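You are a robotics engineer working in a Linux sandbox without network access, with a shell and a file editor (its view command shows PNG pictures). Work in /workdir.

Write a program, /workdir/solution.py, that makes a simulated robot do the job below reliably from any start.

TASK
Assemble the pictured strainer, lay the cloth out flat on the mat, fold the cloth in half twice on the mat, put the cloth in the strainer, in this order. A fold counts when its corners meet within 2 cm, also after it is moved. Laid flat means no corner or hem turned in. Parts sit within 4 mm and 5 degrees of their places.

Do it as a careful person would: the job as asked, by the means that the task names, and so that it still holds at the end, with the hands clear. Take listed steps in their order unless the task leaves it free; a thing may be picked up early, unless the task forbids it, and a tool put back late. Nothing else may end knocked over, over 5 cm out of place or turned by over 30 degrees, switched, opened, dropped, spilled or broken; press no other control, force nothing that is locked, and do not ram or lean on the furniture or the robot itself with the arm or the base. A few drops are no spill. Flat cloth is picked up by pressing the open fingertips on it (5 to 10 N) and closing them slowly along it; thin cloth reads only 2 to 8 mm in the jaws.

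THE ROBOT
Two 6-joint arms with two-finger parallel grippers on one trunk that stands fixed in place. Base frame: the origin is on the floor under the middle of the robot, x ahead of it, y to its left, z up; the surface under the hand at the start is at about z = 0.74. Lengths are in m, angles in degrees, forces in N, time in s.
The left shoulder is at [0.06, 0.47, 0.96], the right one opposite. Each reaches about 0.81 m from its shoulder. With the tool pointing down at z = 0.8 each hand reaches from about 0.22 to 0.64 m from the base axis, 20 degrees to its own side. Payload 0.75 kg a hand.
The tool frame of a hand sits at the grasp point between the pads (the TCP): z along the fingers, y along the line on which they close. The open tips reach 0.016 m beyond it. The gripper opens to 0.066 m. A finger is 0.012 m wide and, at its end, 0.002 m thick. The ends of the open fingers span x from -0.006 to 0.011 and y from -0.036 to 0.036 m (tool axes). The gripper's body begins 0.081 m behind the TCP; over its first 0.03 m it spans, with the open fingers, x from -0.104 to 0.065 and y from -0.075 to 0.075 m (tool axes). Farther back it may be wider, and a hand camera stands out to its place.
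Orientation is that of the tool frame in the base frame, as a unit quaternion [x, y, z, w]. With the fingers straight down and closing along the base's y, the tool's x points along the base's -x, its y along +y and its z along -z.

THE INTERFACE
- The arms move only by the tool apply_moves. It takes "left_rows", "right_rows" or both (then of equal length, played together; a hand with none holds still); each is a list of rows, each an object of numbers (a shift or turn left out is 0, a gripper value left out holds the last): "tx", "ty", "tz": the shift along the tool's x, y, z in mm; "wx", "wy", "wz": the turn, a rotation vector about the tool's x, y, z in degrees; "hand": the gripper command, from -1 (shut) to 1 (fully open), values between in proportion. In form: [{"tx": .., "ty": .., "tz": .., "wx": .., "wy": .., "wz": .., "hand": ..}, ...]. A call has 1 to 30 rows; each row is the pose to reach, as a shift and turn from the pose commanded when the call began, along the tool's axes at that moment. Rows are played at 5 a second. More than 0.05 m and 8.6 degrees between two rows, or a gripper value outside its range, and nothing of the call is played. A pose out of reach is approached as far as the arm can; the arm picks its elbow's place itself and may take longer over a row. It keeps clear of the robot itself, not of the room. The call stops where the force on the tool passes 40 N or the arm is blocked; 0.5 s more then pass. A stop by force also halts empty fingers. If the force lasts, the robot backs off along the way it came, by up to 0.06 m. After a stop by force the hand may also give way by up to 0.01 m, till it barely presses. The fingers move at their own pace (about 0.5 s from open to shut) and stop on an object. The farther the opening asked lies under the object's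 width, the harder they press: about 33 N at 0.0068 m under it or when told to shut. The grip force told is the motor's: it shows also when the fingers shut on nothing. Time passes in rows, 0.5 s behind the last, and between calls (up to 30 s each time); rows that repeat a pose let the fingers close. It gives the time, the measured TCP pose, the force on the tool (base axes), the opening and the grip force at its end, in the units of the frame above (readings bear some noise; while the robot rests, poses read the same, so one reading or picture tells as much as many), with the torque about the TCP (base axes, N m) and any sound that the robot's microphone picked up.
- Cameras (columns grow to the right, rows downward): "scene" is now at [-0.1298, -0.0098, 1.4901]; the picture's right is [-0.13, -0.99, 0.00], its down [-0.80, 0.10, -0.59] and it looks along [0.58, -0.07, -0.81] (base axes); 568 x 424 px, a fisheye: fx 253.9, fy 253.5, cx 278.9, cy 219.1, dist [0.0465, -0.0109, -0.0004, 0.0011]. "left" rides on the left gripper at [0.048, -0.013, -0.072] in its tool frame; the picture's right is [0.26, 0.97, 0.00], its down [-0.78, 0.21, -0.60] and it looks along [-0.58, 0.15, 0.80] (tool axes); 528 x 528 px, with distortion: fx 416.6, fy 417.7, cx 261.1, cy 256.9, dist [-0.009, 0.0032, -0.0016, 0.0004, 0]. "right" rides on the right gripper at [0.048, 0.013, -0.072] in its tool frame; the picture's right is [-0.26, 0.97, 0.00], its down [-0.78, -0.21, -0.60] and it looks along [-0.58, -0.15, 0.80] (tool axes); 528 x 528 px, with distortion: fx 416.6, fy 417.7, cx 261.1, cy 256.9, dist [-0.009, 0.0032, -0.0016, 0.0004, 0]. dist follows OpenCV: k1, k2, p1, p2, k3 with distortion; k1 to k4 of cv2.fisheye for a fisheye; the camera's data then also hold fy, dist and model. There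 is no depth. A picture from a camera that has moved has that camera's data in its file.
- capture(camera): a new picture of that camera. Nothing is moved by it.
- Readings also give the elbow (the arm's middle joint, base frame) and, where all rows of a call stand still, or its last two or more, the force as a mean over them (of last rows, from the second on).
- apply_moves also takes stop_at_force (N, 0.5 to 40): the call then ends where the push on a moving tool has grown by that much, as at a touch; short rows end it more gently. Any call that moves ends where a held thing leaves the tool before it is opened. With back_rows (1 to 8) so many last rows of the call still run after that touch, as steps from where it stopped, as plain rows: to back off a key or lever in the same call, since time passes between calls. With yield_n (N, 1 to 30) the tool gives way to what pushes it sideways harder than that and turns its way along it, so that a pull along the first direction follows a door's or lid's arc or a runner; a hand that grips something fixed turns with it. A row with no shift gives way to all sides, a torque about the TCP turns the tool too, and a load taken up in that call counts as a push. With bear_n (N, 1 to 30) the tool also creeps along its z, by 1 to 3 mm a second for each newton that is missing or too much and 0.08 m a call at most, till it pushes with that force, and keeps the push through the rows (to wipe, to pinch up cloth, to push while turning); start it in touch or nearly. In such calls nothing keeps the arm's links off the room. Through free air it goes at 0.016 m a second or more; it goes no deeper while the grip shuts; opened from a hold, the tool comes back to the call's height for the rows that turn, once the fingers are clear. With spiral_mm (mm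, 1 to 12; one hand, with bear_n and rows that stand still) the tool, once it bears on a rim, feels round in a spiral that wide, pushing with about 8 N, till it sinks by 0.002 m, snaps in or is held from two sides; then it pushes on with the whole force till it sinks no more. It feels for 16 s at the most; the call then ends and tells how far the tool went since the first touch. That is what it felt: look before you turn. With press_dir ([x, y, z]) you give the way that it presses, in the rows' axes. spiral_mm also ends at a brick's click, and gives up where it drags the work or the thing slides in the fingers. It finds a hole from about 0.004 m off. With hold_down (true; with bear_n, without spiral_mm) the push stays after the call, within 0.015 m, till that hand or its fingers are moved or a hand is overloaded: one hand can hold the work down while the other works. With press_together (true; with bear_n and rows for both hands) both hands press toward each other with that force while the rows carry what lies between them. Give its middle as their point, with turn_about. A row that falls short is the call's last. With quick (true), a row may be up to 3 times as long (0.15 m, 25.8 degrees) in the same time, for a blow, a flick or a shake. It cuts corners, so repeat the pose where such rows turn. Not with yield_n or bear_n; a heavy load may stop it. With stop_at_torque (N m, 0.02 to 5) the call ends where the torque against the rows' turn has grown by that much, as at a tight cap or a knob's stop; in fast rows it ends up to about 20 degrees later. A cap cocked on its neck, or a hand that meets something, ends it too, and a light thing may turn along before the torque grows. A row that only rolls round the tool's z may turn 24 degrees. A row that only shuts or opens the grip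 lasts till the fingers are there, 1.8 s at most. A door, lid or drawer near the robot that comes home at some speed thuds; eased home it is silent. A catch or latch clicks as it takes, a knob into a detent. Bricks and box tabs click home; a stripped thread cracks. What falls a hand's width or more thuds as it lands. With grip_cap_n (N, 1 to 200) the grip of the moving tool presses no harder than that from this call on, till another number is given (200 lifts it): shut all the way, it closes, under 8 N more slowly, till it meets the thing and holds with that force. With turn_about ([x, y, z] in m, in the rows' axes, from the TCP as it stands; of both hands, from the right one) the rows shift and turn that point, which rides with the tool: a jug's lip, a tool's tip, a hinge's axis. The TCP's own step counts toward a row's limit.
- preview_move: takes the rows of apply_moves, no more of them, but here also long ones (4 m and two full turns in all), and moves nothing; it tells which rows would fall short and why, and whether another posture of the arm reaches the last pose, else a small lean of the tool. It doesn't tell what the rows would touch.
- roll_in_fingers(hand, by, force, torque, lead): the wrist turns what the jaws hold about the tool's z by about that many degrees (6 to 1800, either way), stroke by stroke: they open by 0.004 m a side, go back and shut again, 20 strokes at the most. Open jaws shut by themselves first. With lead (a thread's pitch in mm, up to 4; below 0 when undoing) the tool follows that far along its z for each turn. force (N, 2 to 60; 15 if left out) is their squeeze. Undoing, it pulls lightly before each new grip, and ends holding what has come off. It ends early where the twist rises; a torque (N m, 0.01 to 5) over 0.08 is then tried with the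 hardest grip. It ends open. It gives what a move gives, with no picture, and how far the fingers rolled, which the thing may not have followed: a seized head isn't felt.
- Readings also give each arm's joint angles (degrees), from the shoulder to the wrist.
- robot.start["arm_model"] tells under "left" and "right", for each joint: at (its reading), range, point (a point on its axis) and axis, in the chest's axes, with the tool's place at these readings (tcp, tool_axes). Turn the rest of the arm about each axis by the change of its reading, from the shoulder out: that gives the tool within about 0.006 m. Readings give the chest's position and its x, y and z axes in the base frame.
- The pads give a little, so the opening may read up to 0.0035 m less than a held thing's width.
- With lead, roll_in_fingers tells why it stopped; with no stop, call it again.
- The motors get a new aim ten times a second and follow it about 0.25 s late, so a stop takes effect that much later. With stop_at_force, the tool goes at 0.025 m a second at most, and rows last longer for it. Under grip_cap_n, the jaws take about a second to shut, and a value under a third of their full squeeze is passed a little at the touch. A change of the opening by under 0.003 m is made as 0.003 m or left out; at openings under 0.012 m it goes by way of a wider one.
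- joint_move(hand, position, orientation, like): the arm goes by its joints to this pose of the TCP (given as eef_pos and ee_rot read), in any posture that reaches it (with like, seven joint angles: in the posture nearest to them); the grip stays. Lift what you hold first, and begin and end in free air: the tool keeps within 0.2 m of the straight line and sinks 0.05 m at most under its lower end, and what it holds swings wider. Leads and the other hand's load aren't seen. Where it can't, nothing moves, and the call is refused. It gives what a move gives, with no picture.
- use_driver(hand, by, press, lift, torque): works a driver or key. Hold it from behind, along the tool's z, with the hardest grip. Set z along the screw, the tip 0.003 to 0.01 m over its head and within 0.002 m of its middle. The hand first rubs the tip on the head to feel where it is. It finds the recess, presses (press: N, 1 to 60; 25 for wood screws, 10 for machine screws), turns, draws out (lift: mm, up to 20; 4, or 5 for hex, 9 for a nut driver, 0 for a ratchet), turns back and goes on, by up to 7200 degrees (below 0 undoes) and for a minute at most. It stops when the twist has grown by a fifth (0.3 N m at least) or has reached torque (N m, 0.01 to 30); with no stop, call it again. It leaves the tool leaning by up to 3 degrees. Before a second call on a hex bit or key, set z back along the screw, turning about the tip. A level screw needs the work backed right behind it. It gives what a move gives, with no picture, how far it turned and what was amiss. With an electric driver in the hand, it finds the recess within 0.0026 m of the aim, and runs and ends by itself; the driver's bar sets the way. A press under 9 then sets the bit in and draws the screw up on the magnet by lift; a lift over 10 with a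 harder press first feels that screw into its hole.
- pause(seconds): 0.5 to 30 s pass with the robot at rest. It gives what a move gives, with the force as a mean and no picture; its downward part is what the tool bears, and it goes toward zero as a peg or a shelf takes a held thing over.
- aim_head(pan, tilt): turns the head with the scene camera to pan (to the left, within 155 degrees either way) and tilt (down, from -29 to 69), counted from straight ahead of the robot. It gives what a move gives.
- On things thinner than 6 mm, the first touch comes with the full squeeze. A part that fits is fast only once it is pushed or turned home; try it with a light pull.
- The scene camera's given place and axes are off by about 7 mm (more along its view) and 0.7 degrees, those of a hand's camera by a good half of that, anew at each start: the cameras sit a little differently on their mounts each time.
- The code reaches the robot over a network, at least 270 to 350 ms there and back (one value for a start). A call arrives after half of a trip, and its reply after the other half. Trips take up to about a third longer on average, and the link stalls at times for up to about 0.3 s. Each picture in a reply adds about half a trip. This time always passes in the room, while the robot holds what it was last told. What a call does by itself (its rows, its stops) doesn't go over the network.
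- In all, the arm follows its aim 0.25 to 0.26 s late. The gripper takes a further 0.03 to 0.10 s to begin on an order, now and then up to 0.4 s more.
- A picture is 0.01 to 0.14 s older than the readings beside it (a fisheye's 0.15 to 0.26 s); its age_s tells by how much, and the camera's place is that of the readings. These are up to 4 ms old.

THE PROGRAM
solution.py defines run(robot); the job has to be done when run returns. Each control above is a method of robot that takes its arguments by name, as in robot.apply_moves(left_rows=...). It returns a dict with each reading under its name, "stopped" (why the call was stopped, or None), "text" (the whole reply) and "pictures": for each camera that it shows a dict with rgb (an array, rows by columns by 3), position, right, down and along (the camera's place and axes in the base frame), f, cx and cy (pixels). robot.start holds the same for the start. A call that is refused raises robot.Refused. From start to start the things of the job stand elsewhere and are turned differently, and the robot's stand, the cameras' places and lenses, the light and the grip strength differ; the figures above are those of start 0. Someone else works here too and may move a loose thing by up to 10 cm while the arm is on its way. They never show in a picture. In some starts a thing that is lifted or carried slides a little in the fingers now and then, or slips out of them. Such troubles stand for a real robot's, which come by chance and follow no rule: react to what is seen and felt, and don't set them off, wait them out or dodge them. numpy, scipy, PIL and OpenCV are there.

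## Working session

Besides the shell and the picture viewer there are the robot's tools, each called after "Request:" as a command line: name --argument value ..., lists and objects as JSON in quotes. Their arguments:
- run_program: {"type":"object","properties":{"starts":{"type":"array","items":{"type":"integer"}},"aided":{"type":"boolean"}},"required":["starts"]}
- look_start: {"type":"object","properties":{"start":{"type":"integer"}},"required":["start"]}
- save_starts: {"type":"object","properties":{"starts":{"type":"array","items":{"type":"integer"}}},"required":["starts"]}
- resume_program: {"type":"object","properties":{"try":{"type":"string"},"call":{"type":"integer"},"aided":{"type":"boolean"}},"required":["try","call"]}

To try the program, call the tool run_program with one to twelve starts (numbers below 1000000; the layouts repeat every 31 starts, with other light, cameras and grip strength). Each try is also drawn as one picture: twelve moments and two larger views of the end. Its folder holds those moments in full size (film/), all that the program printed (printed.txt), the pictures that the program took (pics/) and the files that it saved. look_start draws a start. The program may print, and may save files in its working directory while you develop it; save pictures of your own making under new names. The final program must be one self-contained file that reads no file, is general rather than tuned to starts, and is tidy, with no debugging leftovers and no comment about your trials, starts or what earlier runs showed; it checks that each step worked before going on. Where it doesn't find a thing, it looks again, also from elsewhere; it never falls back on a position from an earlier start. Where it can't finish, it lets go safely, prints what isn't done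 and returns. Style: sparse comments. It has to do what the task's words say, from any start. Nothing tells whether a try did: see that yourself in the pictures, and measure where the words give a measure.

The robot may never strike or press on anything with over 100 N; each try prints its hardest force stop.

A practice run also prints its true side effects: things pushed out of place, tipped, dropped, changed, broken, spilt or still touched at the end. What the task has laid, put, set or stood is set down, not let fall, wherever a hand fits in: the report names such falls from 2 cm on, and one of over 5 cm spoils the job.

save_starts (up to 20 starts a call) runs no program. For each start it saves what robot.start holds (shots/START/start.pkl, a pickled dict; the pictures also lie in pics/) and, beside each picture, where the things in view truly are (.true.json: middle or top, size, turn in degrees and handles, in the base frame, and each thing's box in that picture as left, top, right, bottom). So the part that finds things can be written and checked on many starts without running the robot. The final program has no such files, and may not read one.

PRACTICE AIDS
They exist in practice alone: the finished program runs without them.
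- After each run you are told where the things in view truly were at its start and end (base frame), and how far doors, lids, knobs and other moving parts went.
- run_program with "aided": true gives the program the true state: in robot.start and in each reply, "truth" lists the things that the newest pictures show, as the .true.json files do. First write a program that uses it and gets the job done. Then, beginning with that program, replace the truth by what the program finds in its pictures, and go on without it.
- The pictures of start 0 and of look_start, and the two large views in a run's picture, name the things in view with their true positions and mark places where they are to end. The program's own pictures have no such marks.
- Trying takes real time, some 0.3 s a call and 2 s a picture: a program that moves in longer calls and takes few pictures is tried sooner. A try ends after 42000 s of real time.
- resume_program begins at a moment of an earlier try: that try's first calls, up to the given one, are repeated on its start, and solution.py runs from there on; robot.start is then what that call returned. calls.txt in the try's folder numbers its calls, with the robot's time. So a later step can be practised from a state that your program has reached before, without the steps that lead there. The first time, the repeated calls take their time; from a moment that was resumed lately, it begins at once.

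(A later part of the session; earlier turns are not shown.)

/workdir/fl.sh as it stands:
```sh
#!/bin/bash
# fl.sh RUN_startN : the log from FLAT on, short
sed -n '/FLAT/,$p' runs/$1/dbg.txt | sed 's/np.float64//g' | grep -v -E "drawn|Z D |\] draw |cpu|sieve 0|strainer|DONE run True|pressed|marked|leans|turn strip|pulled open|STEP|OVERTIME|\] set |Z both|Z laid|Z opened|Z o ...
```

```bash
cd /workdir && ./fl.sh 060_start125 | cut -c1-170 | head -42; ./fl.sh 060_start136 | cut -c1-170 | head -24; for s in 124 126 128; do sed -n '/STEP lift_into/,/Z released/p' runs/060_start$s/dbg.txt | grep -v "Z D" | sed 's/np.float64//g; s/, /,/g' | cut -c1-150; done
```

```text
[295 536s p55] FLAT open 1.0 top 0.756 [[302,116,1],[573,115,11],[576,-159,9],[301,-161,5]] sides [271 274 275 277]
[303 557s p56] pinched [('left',0.0022,array([-0.7,-0.1, 1.2])),('right',0.0023,array([0.4,0.2,1.4]))] [40,40]
[306 563s p56] Z lifted held [8,-3,3] free [10,0,3] h-f [1,272,-1] h [237,114] z [36,39,38,35] most 274 [2.2,2.2]
[313 578s p58] Z seen held [-2,-3,9] free [-3,-2,12] h-f [-1,274,4] h [200,116] z [2,14,16,7] most 276 [65.9,65.9]
[313 578s p58] folded? 1 0.5428 [274. 138. 288. 139.] 0.0051
[313 578s p58] strip errors [26.5 76.1  0. ] 67.6662
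[331 618s p60] Z seen held [2,-3,8] free [1,-4,11] h-f [-249,111,3] h [70,167] z [2,13,15,7] most 275 [66.1,65.7]
[331 618s p60] folded? 1 0.5198 [134. 278. 134. 280.] 0.0052
[331 618s p60] strip errors [-2.4  2.1  0. ] 1.0706
[331 618s p60] scoop 55 30 31.9373 0.0235 [0.3859 0.2765 0.7566] [  5.  44. 102.  52.  74. -60.]
[336 629s p60] slide right 112 [-0.0225 -0.1049  0.    ] [ 0.0148  0.0333 -0.    ] -10.45 [-0.3 -0.7 -0.7]
[346 645s p60] Z pushed held [1,-3,8] free [0,-3,11] h-f [-220,163,2] h [94,206] z [2,13,14,6] most 275 [44.3,65.7]
[348 648s p61] Z clamped held [4,-3,6] free [0,-3,11] h-f [-218,160,16] h [96,203] z [2,13,27,21] most 274 [2.7,65.7]
[348 648s p61] bite left [[23,4,-20],[18,-1,-23]]
[350 649s p62] travel 0.2195
[350 649s p62] pulled [[371.0,227.1],[320.0,85.7],[503.4,-53.7],[607.0,43.1]] [ 29.  -16.1] [ -3.7 112.6] -34.3659 -37.645
[352 654s p62] DONE run False [46.4,65.7]
[356 658s p64] Z seen held [2,-2,9] free [0,-3,11] h-f [-219,163,-3] h [95,206] z [2,13,9,0] most 276 [66.1,65.7]
[356 658s p64] folded? 1 0.5313 [136. 279. 139. 278.] 0.0043
[356 658s p64] strip errors [ -0.7 -16.6   0. ] 13.8636
[369 688s p66] Z seen held [3,-3,8] free [0,-4,11] h-f [-251,106,1] h [68,169] z [2,13,13,5] most 275 [65.7,65.7]
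[369 688s p66] folded? 1 0.5204 [136. 274. 132. 281.] 0.0104
[369 688s p66] strip errors [-3.1 -2.5  0. ] -1.0942
[369 688s p66] scoop 55 30 30.3635 0.0204 [0.382  0.2765 0.7566] [  5.  44. 103.  52.  74. -61.]
[374 699s p66] slide right 112 [-0.0196 -0.1055  0.    ] [ 0.0127  0.0309 -0.    ] -9.569 [-0.2 -0.7 -0.7]
[383 713s p66] Z pushed held [3,-3,9] free [-1,-3,11] h-f [-224,155,2] h [91,206] z [2,13,14,5] most 275 [44.1,65.7]
[385 716s p67] Z clamped held [4,-3,6] free [0,-3,11] h-f [-223,152,16] h [93,203] z [2,13,27,21] most 273 [2.5,65.7]
[385 716s p67] bite left [[23,4,-20],[18,-2,-23]]
[387 718s p68] travel 0.2205
[387 718s p68] pulled [[368.5,222.8],[322.7,82.3],[512.3,-52.9],[608.6,53.3]] [ 32.5 -12.4] [ -6.4 111.6] -31.9111 -35.3354
[389 722s p68] DONE run False [45.5,65.7]
[393 726s p70] Z seen held [3,-2,9] free [0,-3,11] h-f [-226,155,-3] h [90,206] z [2,13,9,0] most 277 [65.5,65.7]
[393 726s p70] folded? 1 0.5321 [135. 279. 139. 280.] 0.0038
[393 726s p70] strip errors [ -1. -19.   0.] 11.8292
[406 753s p72] Z seen held [4,-3,8] free [0,-4,11] h-f [-254,100,1] h [65,166] z [2,13,13,5] most 276 [66.1,65.7]
[406 753s p72] folded? 1 0.5216 [136. 275. 133. 281.] 0.0094
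[406 753s p72] strip errors [-1.9 -1.5  0. ] -2.3498
[406 753s p72] scoop 55 30 28.9219 0.0231 [0.3795 0.2765 0.7566] [  5.  44. 104.  52.  73. -61.]
[411 763s p72] slide right 112 [-0.0169 -0.1059  0.    ] [ 0.0129  0.0338 -0.    ] -10.3556 [-0.3 -0.7 -0.7]
[421 779s p72] Z pushed held [2,-2,8] free [-1,-4,11] h-f [-228,151,-1] h [85,207] z [2,13,11,3] most 275 [44.3,65.7]
[423 782s p73] Z clamped held [3,-3,7] free [-1,-4,11] h-f [-226,148,14] h [86,205] z [2,13,25,18] most 273 [2.9,65.7]
[423 782s p73] bite left [[27,6,-19],[23,0,-22]]
[390 753s p65] FLAT open 0.99 top 0.758 [[320,-176,4],[300,98,13],[568,125,5],[585,-150,14]] sides [275 270 276 266]
[398 771s p66] pinched [('left',0.0025,array([-1.1, 0.4, 1.3])),('right',0.0019,array([-0.7,-0.4,-0.3]))] [40,40]
[401 778s p66] Z lifted held [5,19,33] free [8,19,3] h-f [-24,273,9] h [221,124] z [43,46,70,37] most 293 [2.5,1.9]
[407 792s p68] Z seen held [-34,15,1] free [-7,19,10] h-f [-17,275,-7] h [180,127] z [8,18,6,5] most 294 [65.9,65.5]
[407 792s p68] folded? 1 0.5363 [278. 139. 286. 137.] 0.0049
[407 792s p68] strip errors [34.2 81.5  0. ] 72.9172
[425 828s p70] Z seen held [-25,-24,1] free [-21,2,9] h-f [-264,73,-7] h [50,157] z [8,17,6,5] most 293 [65.7,65.5]
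[425 828s p70] folded? 1 0.5318 [137. 271. 138. 299.] 0.0171
[425 828s p70] strip errors [-2.   1.9  0. ] 2.2442
[425 828s p70] scoop 55 25 26.3021 0.0131 [0.3558 0.2268 0.7566] [ 14.  41. 112.  61.  63. -58.]
[432 841s p70] slide right 84 [-0.0004 -0.0841  0.    ] [ 0.0082  0.0248 -0.    ] -7.4875 [-0.5 -0.7 -0.5]
[442 856s p70] Z pushed held [-26,-14,4] free [-20,4,10] h-f [-253,107,-7] h [59,184] z [8,18,8,4] most 294 [44.9,65.5]
[444 858s p71] Z clamped held [-27,-11,0] free [-20,4,10] h-f [-250,103,5] h [62,181] z [8,18,18,18] most 291 [7.8,65.5]
[444 858s p71] bite left [[7,3,-11],[26,-9,7]]
[446 860s p72] travel 0.2385
[446 860s p72] pulled [[338.1,206.0],[294.9,79.2],[495.1,-24.0],[629.1,71.9]] [2.9 3.6] [ 13.1 113.1] -25.7682 -25.7763
[446 860s p72] turnover 180 26 3 50 [0.5697 0.1213 0.76  ]
[452 872s p72] pinched [('right',0.0034,array([ 1.7,-2.8, 1.6]))] [34]
[455 882s p72] Z over held [38,-33,-11] free [-20,2,12] h-f [8,-17,7] h [321,56] z [1,13,8,19] most 51 [2.1,3.6]
[460 892s p72] Z released held [24,-39,-24] free [-18,10,9] h-f [13,-17,7] h [326,60] z [1,10,1,25] most 54 [15.5,29.6]
[464 899s p74] Z seen held [24,-39,-24] free [-18,10,9] h-f [13,-17,7] h [326,60] z [1,10,1,25] most 54 [65.9,65.5]
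[464 899s p74] folded? 1 0.2843 [149. 146. 139. 162.] 0.0272
[471 916s p74] pinched [('left',0.0,array([-0.1,-1.4, 1.8]))] [0]
[475 923s p76] Z seen held [22,-44,-18] free [-16,12,4] h-f [14,-16,7] h [327,62] z [1,5,1,19] most 55 [65.9,65.5]
[489 920s p83] STEP lift_into_sieve
[489 920s p83] scoop 55 5 5.617 0.0204 [0.345  0.1267 0.7566] [ 29.  38. 120.  98.  50. -64.]
[489 920s p83] leans [50,44,40,35,25,19,50,50,45,40,40,40,40,40,40,40,40,35,35,40,40,40] 80 0.0233
[494 931s p83] set [ 0.6 -0.2 -0.2  0.  -0.3 -0. ] 0.3
[494 931s p83] slide right 12 [ 0.018  -0.0822  0.    ] [ 0.0033  0.0333 -0.    ] -0.0 [0.2 1.  0.1]
[497 939s p83] drawn 0 [([-1.7,-2.0,-0.3],[-3.7,-5.4,8.3])]
[498 941s p83] drawn 1 [([3.0,1.4,-0.5],[0.9,0.4,5.4])]
[499 942s p83] drawn 2 [([2.9,-3.4,-0.9],[0.5,-0.4,6.0])]
[500 943s p83] drawn -1 [([2.8,-1.8,-0.8],[-1.5,-4.1,5.3])]
[502 947s p83] Z pushed held [-5,-4,-9] free [5,9,10] h-f [-11,-8,6] h [33,181] z [3,13,10,19] most 21 [44.8,66.1]
[504 950s p84] Z clamped held [-4,-3,-4] free [9,22,15] h-f [-12,-3,6] h [35,186] z [11,26,22,26] most 28 [4.6,66.1]
[504 950s p84] bite left [[12,3,-29],[29,-4,-13],[25,-5,-18],[19,2,-2]]
[508 965s p84] Z offered held [-3,-6,-4] free [-1,17,22] h-f [6,-9,3] h [149,67] z [267,289,279,283] most 27 [4.6,66.1]
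[508 965s p84] bite left [[12,3,-30],[28,-2,-13],[24,-5,-19],[20,2,-4]]
[510 968s p84] Z missed held [-4,-5,-4] free [-1,17,22] h-f [4,-10,3] h [147,66] z [267,289,279,283] most 27 [4.6,2.3]
[513 972s p84] Z clamped held [-4,-5,-4] free [-1,17,22] h-f [5,-10,3] h [148,66] z [267,289,279,283] most 27 [4.6,3.8]
[513 972s p84] bite right [[47,-5,-8],[27,-1,-19],[33,3,-17],[19,-3,-9]]
[518 986s p84] Z hung held [6,-10,-1] free [-10,6,-5] h-f [4,9,15] h [157,-235] z [280,275,292,293] most 21 [66.1,3.8]
[519 992s p84] Z laid held [6,-7,-2] free [-37,-3,7] h-f [-7,4,26] h [51,-379] z [61,68,90,92] most 42 [66.1,3.8]
[520 993s p84] Z opened held [5,-4,-1] free [-33,0,11] h-f [-5,-4,22] h [49,-388] z [59,70,86,87] most 36 [66.1,16.0]
[522 997s p84] Z released held [4,-4,-5] free [-33,3,0] h-f [-3,-11,5] h [48,-394] z [59,59,62,67] most 33 [66.1,16.0]
[462 878s p83] STEP lift_into_sieve
[462 878s p83] scoop 55 0 -6.8946 0.0202 [0.3391 0.2235 0.7566] [ 15.  34. 134.  94.  50. -77.]
[462 878s p83] leans [50,45,40,35,25,19,50,50,45,40,40,40,40,40,40,40,40,35,35,40,40,40] 80 0.0233
[467 889s p83] set [ 0.6  0.8 -0.7  0.1 -0.2  0. ] -0.2
[467 889s p83] slide right 100 [ 0.0354 -0.0763  0.    ] [-0.004   0.0329 -0.    ] -0.0 [-0.4 -0.7 -0.6]
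[472 898s p83] drawn 0 [([-0.5,-0.7,0.3],[-2.9,-6.9,7.4])]
[473 900s p83] drawn 1 [([3.2,-0.2,0.7],[0.5,-0.2,3.1])]
[474 901s p83] drawn 2 [([3.9,-1.9,1.0],[2.6,3.9,4.0])]
[475 902s p83] drawn -1 [([3.7,-1.9,1.0],[3.8,4.1,3.9])]
[477 906s p83] Z pushed held [-3,-8,-8] free [-1,-1,2] h-f [-10,4,8] h [21,182] z [1,3,6,14] most 17 [44.7,65.5]
[479 908s p84] Z clamped held [1,-6,-33] free [-1,0,1] h-f [-5,11,6] h [29,187] z [11,12,1,34] most 33 [3.8,65.5]
[479 908s p84] bite left [[33,-7,-28],[32,17,-4],[28,3,-4],[27,4,-4]]
[484 926s p84] Z offered held [-29,-6,-18] free [1,1,2] h-f [3,3,13] h [146,-32] z [269,271,274,292] most 34 [3.6,65.5]
[484 926s p84] bite left [[28,-11,-27],[28,18,-8],[26,6,-5],[26,7,-3]]
[486 929s p84] Z clamped held [-22,-9,-13] free [1,1,1] h-f [0,2,15] h [150,-33] z [270,271,279,292] most 27 [3.6,3.8]
[486 929s p84] bite right [[38,11,-16],[22,-11,-16],[17,0,-9],[16,-1,-9]]
[491 941s p84] Z hung held [7,-10,-6] free [-3,2,0] h-f [-22,3,7] h [152,-237] z [285,285,289,295] most 30 [65.5,3.8]
[492 947s p84] Z laid held [10,-15,-15] free [-2,2,0] h-f [-20,-1,3] h [46,-384] z [82,82,78,93] most 29 [65.5,3.8]
[493 948s p84] Z opened held [14,-10,-19] free [-4,1,1] h-f [-20,-4,-1] h [40,-386] z [76,77,66,85] most 30 [65.5,15.8]
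[495 952s p84] Z released held [8,-2,-14] free [-3,0,2] h-f [-23,1,6] h [37,-387] z [59,61,59,73] most 31 [65.5,15.8]
[436 808s p74] STEP lift_into_sieve
[436 808s p74] scoop 55 10 9.7189 0.0206 [0.3405 0.2216 0.7566] [ 13.  37. 125.  80.  57. -70.]
[436 808s p74] leans [50,44,40,35,25,19,50,50,45,40,40,40,40,40,40,40,40,35,35,40,40,40] 80 0.0233
[443 821s p74] set [-1.2  1.3 -0.   0.2 -0.1 -0.3] 0.4
[443 821s p74] slide right 76 [ 0.0121 -0.0832  0.    ] [ 0.0057  0.0331 -0.    ] -0.0 [-0.4 -0.7 -0.5]
[448 832s p74] drawn 0 [([0.9,-5.9,-0.4],[-2.1,-5.3,2.9])]
[449 833s p74] drawn 1 [([1.4,-0.4,-1.1],[1.6,1.4,4.1])]
[450 834s p74] drawn 2 [([0.7,-2.5,-0.6],[2.9,5.0,1.2])]
[451 835s p74] drawn -1 [([0.4,-1.0,-0.5],[-1.8,-5.6,4.0])]
[453 839s p74] Z pushed held [-4,1,-5] free [0,4,3] h-f [-12,3,-2] h [37,196] z [4,7,1,6] most 15 [44.8,65.7]
[455 841s p75] Z clamped held [-4,7,-9] free [0,4,5] h-f [-14,3,4] h [36,193] z [18,23,20,29] most 18 [3.8,65.7]
[455 841s p75] bite left [[26,-7,-18],[31,4,-18],[15,1,-19],[14,2,-13]]
[460 859s p75] Z offered held [-8,-6,2] free [1,2,6] h-f [3,-11,7] h [154,-27] z [271,277,282,280] most 17 [3.8,65.7]
[460 859s p75] bite left [[25,-6,-19],[31,2,-19],[15,1,-19],[15,2,-13]]
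[462 862s p75] Z missed held [-5,-6,2] free [1,2,5] h-f [6,-11,6] h [156,-26] z [272,277,282,280] most 16 [3.8,2.3]
[465 866s p75] Z clamped held [-6,-5,2] free [2,2,5] h-f [5,-12,6] h [156,-25] z [273,278,283,281] most 16 [3.8,3.4]
[465 866s p75] bite right [[30,7,-14],[29,1,-19],[33,0,-4],[28,-2,-3]]
[470 878s p75] Z hung held [1,-6,4] free [-3,0,1] h-f [-3,3,16] h [153,-232] z [276,277,294,290] most 18 [65.7,3.4]
[471 884s p75] Z laid held [1,-7,1] free [-5,2,4] h-f [-20,8,24] h [46,-373] z [65,69,91,90] most 36 [65.7,3.0]
[472 886s p75] Z opened held [2,-10,-6] free [-9,1,1] h-f [-25,0,15] h [38,-381] z [59,60,72,78] most 35 [65.7,16.3]
[474 889s p75] Z released held [-1,-7,-3] free [-9,1,0] h-f [-28,-2,9] h [36,-383] z [59,59,67,70] most 34 [65.7,16.3]
```

```bash
cd /workdir && wc -l src/* && cat src/78_fold.py
```

```text
   212 src/10_core.py
   143 src/15_shapes.py
   378 src/20_arm.py
   138 src/30_calibration.py
   161 src/40_parts.py
   452 src/50_assembly.py
   188 src/60_cloth_vision.py
   345 src/70_cloth.py
   285 src/75_spread.py
   408 src/78_fold.py
   264 src/85_dbg.py
    42 src/90_main.py
  3016 total


# ---------------------------------------------------------------- folding and stowing the cloth

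HALF_SIDE, PLEAT = 0.138, 0.015
# A pinch takes only the top layer, so layers are clamped from the side: how far along and in from their corner, and what the jaws then read.
INSET, BITE = 0.03, 0.018
TWO_LAYERS, FOUR_LAYERS = 0.002, 0.003
# The lower fingertip's way at the mat's edge: how far inward, how high above the table, and the opening.
SETTING = [(-0.03, 0.15, 0.046), (-0.003, 0.012, 0.046), (0, 0, 0.046)]
SHUTTING = [(0.004 * s, 0.006 + 0.009 * s, 0.046 * (1 - s)) for s in (0, 0.3, 0.6, 0.8, 1)]
# Where the other hand may bear on the cloth to push it there: how far along and in from the clamp.
PUSHES = np.array([(0.026, 0.08), (0.024, 0.092), (0.022, 0.105), (0.022, 0.115), (0.01, 0.115)])
Push = collections.namedtuple('Push', 'origin shift swing offsets')
OPEN_FINGERS = Shape([[(-12, -48, -30), (12, 48, 16)]], None, spacing=15)
# Lean, pitch and skew of a hand that reaches in from its side.
ATTITUDES = np.array(list(itertools.product(range(10, 61, 5), range(-20, 41, 5), range(-45, 46, 5))), float)
ARC = np.array([0.08, 0.18, 0.3, 0.42, 0.54, 0.66, 0.78, 0.9, 1])


def landing(end, way, length, drag, bow=0):
    """A way for the fingertips that lays hanging cloth down so that it trails behind them; late on it bows out to the right."""
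    s = np.linspace(0, 1, 8)[:, None]
    path = end - way * (length + drag) * (1 - s) + UP * (length - 0.004) * (1 - 0.25 * s - 0.75 * s ** 2.5)
    path += np.cross(way, UP) * bow * np.sin(np.pi * s ** 2)
    return [path[0] + UP * 0.03, *path]


def arc(first, last):
    return first + (last - first) * ARC[:, None] + np.sin(np.pi * ARC)[:, None] * UP * 0.09


def sideways(arm, point, roll, lean, pitch, skew):
    """The pose of a hand that reaches in from its side, with the fingers above each other, rolled over away from the robot."""
    R = spin(-arm.side * skew) @ tool_down(0, lean, -90 * arm.side) @ turn(-UP * arm.side * np.radians(roll)) @ turn([0, np.radians(pitch), 0])
    return pose(point - R[:, 2] * TIP, R)


def finger_at(arm, tip, width, lean, skew):
    """The sideways pose in which the lower fingertip is at tip."""
    T = sideways(arm, tip, 0, lean, 0, skew)
    return shifted(T, T[:3, 1] * np.sign(T[2, 1]) * (width / 2 + 0.002))


def open_hand_gap(T, other):
    ends = apply(other.tool(), [[0, y * (other.width / 2 + 0.003), TIP] for y in (1, -1)])
    return min(hand_gap(T, other.tool()), OPEN_FINGERS.distance(T, ends))


def hem_distance(view, point, along):
    """How far before the point on the mat the cloth begins."""
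    distances = np.arange(0.036, 0.0175, -0.0005)
    pale = view.sample(paleness(view), view.project(at(point, MAT_TOP + 0.003) - np.outer(distances, along)))
    return distances[pale > 0.5].max(initial=distances[-1])


def is_folded(sight, times, ease):
    """Whether the footprint is that of the cloth folded once or twice with its edges together, give or take ease."""
    if not sight.found:
        return False
    _, sides, stray = sight.rectangle(0.5)
    dbg('folded?', times, sight.area, np.round(sides * 1000), stray)  # DBG
    short, long = np.sort(sides).reshape(2, 2)
    if times == 1:
        return np.abs(short - 0.1375).max() < 0.0095 + ease and np.abs(long - 0.277).max() < 0.016 + ease and stray < 0.0155 + ease
    return np.abs(sides - 0.1405).max() < 0.0125 + ease and stray < 0.0135 + ease


class Laundry(Spreading):
    def __init__(self, rig, mat, sieve):
        super().__init__(rig, mat, sieve)
        # The strip's open near corner lies by the mat's left edge, and its far end in both arms' reach.
        self.strip_heading = -9 - 140 * self.middle[1]
        self.strip_place = self.middle + [-0.008, MAT_HALF - 0.012 - (spin(self.strip_heading) @ [INSET - HALF_SIDE, HALF_SIDE / 2, 0])[1], 0]
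        self.packet_place = self.middle + [-0.085, MAT_HALF - 0.085, 0]
        # Where the free corners of the folded cloth were left.
        self.loose = None
        self.last_seen = None

    def see(self, place, radius):
        self.last_seen = self.find(place, radius)
        dbg_layers('seen', self)  # DBG
        return self.last_seen

    def find_strainer(self):
        rig, known = self.rig, self.sieve
        for lean in (-18, 0):
            views = rig.look_at(rig.right, known[:3, 3] + UP * 0.036, 0, lean, 0.38, -0.2)
            seen = find_sieve(views, known[:3, 3], known[2, 3]) if views else None
            if seen is not None:
                dbg('strainer', mm(difference(seen, known)))  # DBG
                self.note_strainer(pose(seen[:3, 3], spin(wrap(heading(seen[:, 0]) - heading(known[:, 0]), 90)) @ known[:3, :3]))
                return True
        return False

    # ------------------------------------------------------------ sliding and clamping

    def sliding_route(self, arm, spot, place, swing, yaw):
        """Cost and poses that draw the open fingertips from the spot to the place, turning them by swing."""
        poses, cost, lean, joints = [], 0, 0, None
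        for share in np.linspace(0, 1, 3 + int(abs(swing) / 25)):
            for lean in sorted(range(-48, 49, 4), key=lambda a: abs(a) + 0.5 * abs(a - lean)):
                T = standing(at(spot + (place - spot) * share ** (1 + abs(swing) / 90), MAT_TOP + 0.004), tool_down(yaw + swing * share, lean), 0)
                q = arm.reach(T, margin=3)
                if (q is not None and (joints is None or np.abs(q - joints).max() < 1) and self.crowding(T) < 0.5
                        and all(open_hand_gap(T, other) > 0.008 for other in self.rig.holding)):
                    break
            else:
                return np.inf, arm, None
            poses, cost, joints = poses + [T], cost + abs(lean), q
        return cost, arm, poses

    def slide(self, origin, shift, swing, offsets=np.zeros((1, 3))):
        """Shift the folded cloth and turn it about the origin, with a free hand at the first of the offsets that it reaches."""
        for offset in offsets:
            options = (self.sliding_route(arm, origin + offset, origin + shift + spin(swing) @ offset, swing, yaw)
                       for arm in self.rig.arms if arm not in self.rig.holding for yaw in range(0, 360, 20))
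            for cost, arm, poses in sorted(options, key=lambda option: option[0]):
                if poses and self.way_up({arm: poses[0]}) and self.way_up({arm: poses[-1]}):
                    dbg('slide', arm.name, cost, offset, shift, swing, np.round(poses[-1][:3, 0], 1))  # DBG
                    return self.drag({arm: poses}, FULL_OPEN)
        return False

    def scoop_route(self, quad, inset, radius=np.inf):
        """Poses that set the left hand's lower finger on the table beside the mat, inset from the cloth's near left corner, and shut the hand.

        Also returns the hand's skew, and the slide that takes the cloth onto the finger on a curve of that radius.
        """
        arm, out, along = self.rig.left, self.mat[:3, 1], unit(quad[3] - quad[0])
        rim, inward, wanted = quad[0] + along * inset, spin(-90) @ along, np.degrees(0.028 / radius) - heading(along)
        for lean, skew in sorted(itertools.product((55, 50, 45), range(0, 36, 5)), key=lambda a: abs(a[1] - wanted) - 3 * a[0]):
            gap = (MAT_HALF + 0.003 + 0.007 * np.sin(np.radians(skew)) - (rim - self.middle) @ out) / (-inward @ out)
            poses = [finger_at(arm, at(rim + inward * (depth - gap), TABLE + z), width, lean, skew) for depth, z, width in SETTING + SHUTTING]
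            if all(arm.reach(T, margin=2) is not None and self.crowding(T) < 0.9 for T in poses):
                dbg('scoop', lean, skew, wanted, gap, tips(poses[-1]), np.degrees(arm.reach(poses[-1], margin=2)).round())  # DBG
                length = gap + 0.013
                return poses, skew, Push(rim, -inward * length, -np.degrees(length / radius), PUSHES @ [along, inward])
        raise Failed('the hand does not reach the mat\'s edge')

    def squeeze(self, route, marks):
        arm = self.rig.left
        path = self.rig.lines({arm: route}, 0.05)[arm]
        return self.rig.play({arm: path}, {arm: np.interp(np.linspace(0, len(marks) - 1, len(path)), range(len(marks)), [mark[2] for mark in marks])})

    def back_out(self, route):
        rig = self.rig
        rig.holding = [arm for arm in rig.holding if arm is rig.right]
        self.squeeze(route[-2:len(SETTING) - 1:-1], SHUTTING[-2::-1])
        rig.move(rig.left, shifted(route[len(SETTING)], [0, 0.045, 0.004]), step=0.012)

    def scoop(self, route, push, least):
        """The right hand slides the cloth off the mat's edge onto the left one's lower finger. That hand shuts, and keeps what reads as all layers.

        Returns its picture from before it shut, or None.
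        """
        rig, left = self.rig, self.rig.left
        rig.go({left: route[0]}, SETTING[0][2])
        rig.move(left, route[1], step=0.02)
        rig.settle([left], 0.001, 0.7, 3)
        rig.holding = [left]
        done = rig.move(left, route[2], step=0.004) and rig.move(left, route[2], force=-3 * UP)
        dbg('set', mm(difference(left.tool(), route[2])), dbg_lower_tip(left))  # DBG
        done = done and self.slide(*push)
        dbg_layers('pushed', self)  # DBG
        view = rig.look(left)
        done = done and self.squeeze(route[len(SETTING):], SHUTTING) and left.width > least
        dbg_layers('clamped', self); dbg_bite(self, left)  # DBG
        return view if done else self.back_out(route)

    def rolling_route(self, arm, start, points, rolls, leans, skews):
        """Sideways poses through the points, as near to the wanted attitudes as the arm and the strainer allow, or None."""
        poses, attitude, joints = [], np.array([leans[0], 0, skews[0]]), arm.reach(start, margin=-3)
        for point, roll, lean, skew in zip(points, rolls, leans, skews):
            costs = np.abs(ATTITUDES - [lean, 0, skew]).sum(1) + ((ATTITUDES - attitude) ** 2).sum(1) / 25
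            for attitude in ATTITUDES[np.argsort(costs)[:700]]:
                T = sideways(arm, point, roll, *attitude)
                q = arm.reach(T, margin=2) if self.crowding(T) < 0.7 else None
                if q is not None and q[4] > 0.3 and (joints is None or np.abs(q - joints).max() < 1.3):
                    break
            else:
                dbg('no side pose', arm.name, point, roll)  # DBG
                return None
            dbg('side', arm.name, point, int(roll), attitude, np.degrees(q).round()) if os.environ.get('LEGS') else None  # DBG
            poses, joints = poses + [T], q
        return poses

    def unclamp(self, arm, route):
        """Open a little on the way to the first pose, draw the fingers out to the second, and rise through the rest."""
        rig = self.rig
        dbg_layers('laid', self)  # DBG
        rig.holding = []
        path = rig.lines({arm: route[:1]}, 0.003)[arm]
        rig.play({arm: path}, {arm: np.linspace(0, 0.016, len(path) + 1)[1:]})
        dbg_layers('opened', self)  # DBG
        rig.move(arm, route[1], step=0.008)
        rig.move(arm, *route[2:], step=0.018)
        dbg_layers('released', self)  # DBG

    # ------------------------------------------------------------ first fold

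    def fold_once(self, sight, strip):
        """Lift the cloth by a pleat in each hand, so that both halves hang, and lay it down with the fold toward the robot."""
        rig, quad = self.rig, sight.rectangle()[0]
        ends = [near + unit(far - near) * min(norm(far - near) / 2, HALF_SIDE) for near, far in (quad[[0, 3]], quad[[1, 2]])]
        along, middle = unit(ends[0] - ends[1]), np.mean(ends, 0)
        pinches = {arm: Pinch(end - along * arm.side * 0.025, heading(along) + 90, 0.04) for arm, end in zip(rig.arms, ends)}
        path = landing(strip - AWAY * (SIDE / 4 - PLEAT) + UP * 0.009, -AWAY, HALF_SIDE - PLEAT, 0.025)
        path = [middle + UP * 0.04, *np.linspace(at(middle, path[0][2]), path[0], 4), *path[1:]]
        swings = np.clip((np.arange(len(path)) - 1) / 3, 0, 1) * wrap(90 - heading(along))
        routes = {arm: [p + spin(s) @ (pinch.spot - middle) for p, s in zip(path, swings)] for arm, pinch in pinches.items()}
        turns = dict.fromkeys(pinches, swings)
        poses = self.choose(pinches, routes, turns)[1]
        if not poses:
            raise Failed('the hands do not reach across the cloth')
        dbg_mark(self, quad)  # DBG
        if not (self.pinch(pinches, poses) and self.carry(part(routes, 0, 2), step=0.018) and self.carry(part(routes, 2, 5), part(turns, 2, 5), 0.018)):
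            return False
        rig.rest(0.8)
        dbg_layers('lifted', self)  # DBG
        return self.lay(part(routes, 5), -AWAY, SWEEP)

    # ------------------------------------------------------------ second fold

    def strip_errors(self, quad):
        """How far the strip must be shifted and turned to lie in its place, with the fold to the right."""
        lengthwise = max(quad[0] + quad[3] - quad[1] - quad[2], quad[2] + quad[3] - quad[0] - quad[1], key=norm)
        return at(self.strip_place - quad.mean(0), 0), (self.strip_heading - heading(lengthwise) + 45) % 180 - 45

    def turn_strip(self, sight):
        quad = sight.quad()
        middle, (shift, swing) = quad.mean(0), self.strip_errors(quad)
        shares = np.linspace(0, 1, int(abs(swing) / 15) + 3)
        dbg('turn strip', mm(shift), swing)  # DBG
        for length in np.copysign(0.075, swing - 25) * np.array([1, -1]):
            offset = spin(self.strip_heading - swing) @ [length, -0.025, 0]
            with contextlib.suppress(Failed):
                return self.draw({self.rig.left: middle - offset, self.rig.right: middle + offset}, middle + np.outer(shares, shift), swing * shares)
        return self.slide(middle, shift, swing)

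    def turnover(self, start, skew, end, along):
        """Poses that roll the corner in the left hand over along the strip and lay it down at the end, and then take the hand away."""
        last, s = at(end, MAT_TOP + 0.016), ARC
        away = [last + spin(90) @ along * out + UP * z for out, z in ((-0.003, 0.005), (0.026, 0.006), (0.032, 0.03), (0.032, 0.07), (0.032, 0.11))]
        leans, skews = [60] * 7 + [55, 50, 50, 50, 45, 40, 35], skew - 2 * (skew + heading(along)) * np.r_[s, [1] * 5]
        for roll in (180, 165, 150):
            rolls = roll * np.r_[s + 0.08 * np.sin(2 * np.pi * s), 1, 1, 0.9, 0.8, 0.7]
            route = self.rolling_route(self.rig.left, start, [*arc(tips(start), last), *away], rolls, leans, skews)
            if route:
                dbg('turnover', roll, int(skews[-1]), -90 - int(heading(route[-6][:3, 2])), int(norm(upright(route[-6])[0])), last)  # DBG
                return route
        raise Failed('the hands do not reach across the cloth')

    def pinch_fold(self, view, expected, skew):
        """While the left hand holds its corner, the right one pinches the hem by the fold. Returns the routes that turn both over."""
        (left, right), sight = self.rig.arms, self.look(expected.mean(0), 0.17)
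        if not sight.found:
            return None
        quad, held = sight.fitted(expected), left.tool(left.goal)
        along = unit(quad[2] + quad[3] - quad[0] - quad[1])
        out = spin(90) @ along
        travel = along * (0.2745 - 2 * hem_distance(view, tips(held) - out * 0.005, along))
        dbg('travel', norm(travel))  # DBG
        dbg('pulled', mm(quad - [0, self.middle[1], 0])[:, :2].tolist(), mm(quad[1] - expected[1])[:2], mm([along, out] @ (tips(held) - quad[1])), heading(expected[3] - expected[0]), heading(along)); dbg_cloth('pulled', self)  # DBG
        if norm(quad[1] - expected[1]) > 0.025:
            return None
        route = self.turnover(held, skew, tips(held) + travel - out * 0.002, along)
        pinches = {right: Pinch(quad[1] + along * 0.027 + out * 0.016, heading(along), 0.034, 0.014, slack=15, creep=0.005)}
        points = {right: arc(pinches[right].spot + UP * 0.012, at(pinches[right].spot + travel + out * 0.008, MAT_TOP + 0.014))}
        poses = self.choose(pinches, points)[1]
        planned = poses and self.pinch(pinches, poses) and self.plan({right: right.tool(right.goal)}, points)[1]
        dbg_layers('both', self)  # DBG
        return planned and {left: route} | planned

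    def fold_again(self, sight, least):
        """Clamp the strip's open near corner, pinch the other near corner, and lay both on the far ones."""
        rig, quad, routes = self.rig, sight.quad(), None
        clamp, skew, push = self.scoop_route(quad, INSET, 0.2)
        view = self.scoop(clamp, push, least)
        if not view:
            return False
        with contextlib.suppress(Failed):
            routes = self.pinch_fold(view, push.origin + push.shift + (quad - push.origin) @ spin(push.swing).T, skew)
        if not routes:
            self.back_out(clamp)
        if not (routes and rig.follow(part(routes, 0, len(ARC)), 0.014)):
            return False
        rig.settle(rig.arms, 0.002, 1, 2)
        dbg_layers('over', self)  # DBG
        self.release(keep=[rig.left])
        self.unclamp(rig.left, routes[rig.left][len(ARC):])
        return True

    def pat(self, sight, arm, corner, slide=0):
        """Press the stack of free corners down, and slide it inward, which unrolls the lowest."""
        quad = sight.quad()
        outward = unit(quad[corner] - quad.mean(0))
        return self.smooth({arm: Pinch(quad[corner] - outward * (0.02 + slide), heading(outward), 0, -slide, slack=90, press=5)}, 0.013)

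    def fold_twice(self, sight, ease):
        """Returns the sight of the folded cloth, or None if it has to be laid flat again."""
        strip = self.place - AWAY * 0.03
        done = self.attempt(self.fold_once, sight, strip)
        sight = self.see(strip, 0.17 if done else 0.19)
        self.loose, tolerance = sight.quad()[3] if done else None, 0.8
        for rounds in range(7):
            if not is_folded(sight, 1, max(ease, 0.003) if rounds else ease):
                break
            shift, swing = self.strip_errors(sight.quad())
            dbg('strip errors', mm(shift), swing)  # DBG
            if max(abs(shift[0]) / 0.015, abs(shift[1] - 0.002 * swing) / 0.009, abs(swing) / 5) < tolerance:
                done, tolerance = self.attempt(self.fold_again, sight, TWO_LAYERS - ease / 20), 0.6
                sight = self.see(sight.middle + toward(self.strip_heading) * 0.068 + [0, 0.02, 0], 0.12) if done else self.see(sight.middle, 0.17)
            else:
                self.attempt(self.turn_strip, sight)
                sight, tolerance = self.see(self.strip_place, 0.17), tolerance + 0.2
            self.loose = sight.quad()[3]
        if sight.area > 0.36:
            return None
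        self.attempt(self.pat, sight, self.rig.left, 3)
        return self.see(sight.middle, 0.12)

    # ------------------------------------------------------------ stowing

    def ways_into_sieve(self, start, skew, inset):
        """The left hand's route that hangs the cloth up with its free corners to the right, and the right hand's that takes it there into the sieve."""
        (left, right), first, aloft = self.rig.arms, tips(start), np.array([0.43, 0.04, 1.0])
        s = np.linspace(0, 1, 7)[1:]
        up = self.rolling_route(left, start, first + (aloft - first) * np.c_[s ** 2, s ** 2, s], 90 * s ** 2, 55 - 35 * s, skew * (1 - s))
        if not up:
            raise Failed('the hand does not get the cloth up')
        taken = sideways(right, apply(up[-1], [inset - BITE, 0, TIP + 0.015]), 90, 55, 0, 0)
        held = spin(wrap(heading(self.sieve[:, 0]), 90)) @ [INSET - SIDE / 4, BITE - SIDE / 4, 0]
        path = landing(self.sieve[:3, 3] + held * 1.05 + UP * (MESH_HEIGHT + 0.018), unit(held), 0.157, 0.02, 0.03)
        points = [*np.linspace(tips(taken), path[0] + UP * 0.02, 5)[1:], *path[1:]]
        points += [path[-1] + (0, y, z) for y, z in ((0.002, 0.004), (-0.022, 0.016), (-0.028, 0.04), (-0.028, 0.11))]
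        s = np.clip(np.arange(1, len(points) + 1) / 4, 0, 1)
        down = self.rolling_route(right, taken, points, 90 - 90 * s, 55 - 15 * s, -15 * s)
        if not down:
            raise Failed('the hand does not reach into the strainer')
        dbg('leans', [int(norm(upright(T)[0])) for T in up + down], int(heading(down[-5][:3, 2])), hand_gap(up[-1], taken))  # DBG
        return up, [taken, *down]

    def hand_over(self, taken, least):
        rig, (left, right) = self.rig, self.rig.arms
        rig.go({right: backed(taken, 0.06)})
        rig.settle(rig.arms, 0.002, 1, 2)
        dbg_layers('offered', self); dbg_bite(self, left)  # DBG
        for deeper in (0, 0.005):
            if rig.move(right, backed(taken, -deeper), step=0.012) and rig.grip([right], 0) and right.width > least:
                break
            dbg_layers('missed', self)  # DBG
            rig.grip([right], FULL_OPEN)
        else:
            rig.move(right, backed(taken, 0.06))
            rig.park(right)
            return False
        dbg_layers('clamped', self); dbg_bite(self, right)  # DBG
        rig.holding = [right]
        rig.grip([left], 0.03)
        rig.move(left, shifted(left.tool(left.goal), [0, 0.04, 0.04]), step=0.015)
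        rig.park(left)
        return True

    def lift_into_sieve(self, sight, least):
        """Clamp the cloth by its stack of free corners, pass it to the right hand, and lay it into the sieve."""
        rig, inset = self.rig, 0.04
        clamp, skew, push = self.scoop_route(sight.quad(), inset)
        up, down = self.ways_into_sieve(clamp[-1], skew, inset)
        if not self.scoop(clamp, push, least):
            return False
        rig.park(rig.right)
        if not (rig.move(rig.left, *up, step=0.018) and self.hand_over(down[0], least) and rig.move(rig.right, *down[1:5], step=0.018)):
            return False
        rig.rest(0.8)
        dbg_layers('hung', self)  # DBG
        if not (self.has_cloth() and rig.move(rig.right, *down[5:-4], step=0.016) and self.has_cloth()):
            return False
        self.unclamp(rig.right, down[-4:])
        return True

    def stow(self, sight, ease):
        """Bring the folded cloth to the mat's left edge, free corners first, and lift it into the sieve. True if it was let go there."""
        tolerance = 0.8
        for rounds in range(8):
            quad = sight.quad()
            middle, self.loose = quad.mean(0), min(quad, key=lambda p: norm(p - self.loose))
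            if not is_folded(sight, 2, max(ease, 0.003) if rounds else ease):
                return False
            shift, swing = at(self.packet_place - middle, 0), wrap(135 - heading(self.loose - middle))
            dbg('packet errors', mm(shift), swing)  # DBG
            if max(norm(shift) / 0.013, abs(swing) / 7) < tolerance:
                if self.attempt(self.lift_into_sieve, sight, FOUR_LAYERS - ease / 20):
                    return True
                tolerance = 0.6
            elif self.attempt(self.slide, middle, shift, swing):
                self.loose, middle, tolerance = self.packet_place + spin(swing) @ (self.loose - middle), self.packet_place, tolerance + 0.2
            sight = self.see(middle, 0.12)
        return False

    def lies_in_sieve(self):
        sight = self.see(self.sieve[:3, 3], 0.12)
        is_folded(sight, 2, 0)  # DBG
        if square_distance(self.sieve, sight.outline).max() < 0.108:
            self.attempt(self.pat, sight, self.rig.right, 1, 0.012)
            sight = self.see(self.sieve[:3, 3], 0.12)
            [self.rig.look_at(self.rig.right, sight.quad()[1] + [0.015, 0.015, 0.004], yaw, 0, 0.16, -0.2) for yaw in (15, 70)]  # DBG
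        dbg('in sieve', square_distance(self.sieve, sight.outline).max(), sight.area, is_folded(sight, 2, 0))  # DBG
        return square_distance(self.sieve, sight.outline).max() < 0.108 and 0.19 < sight.area < 0.34
```

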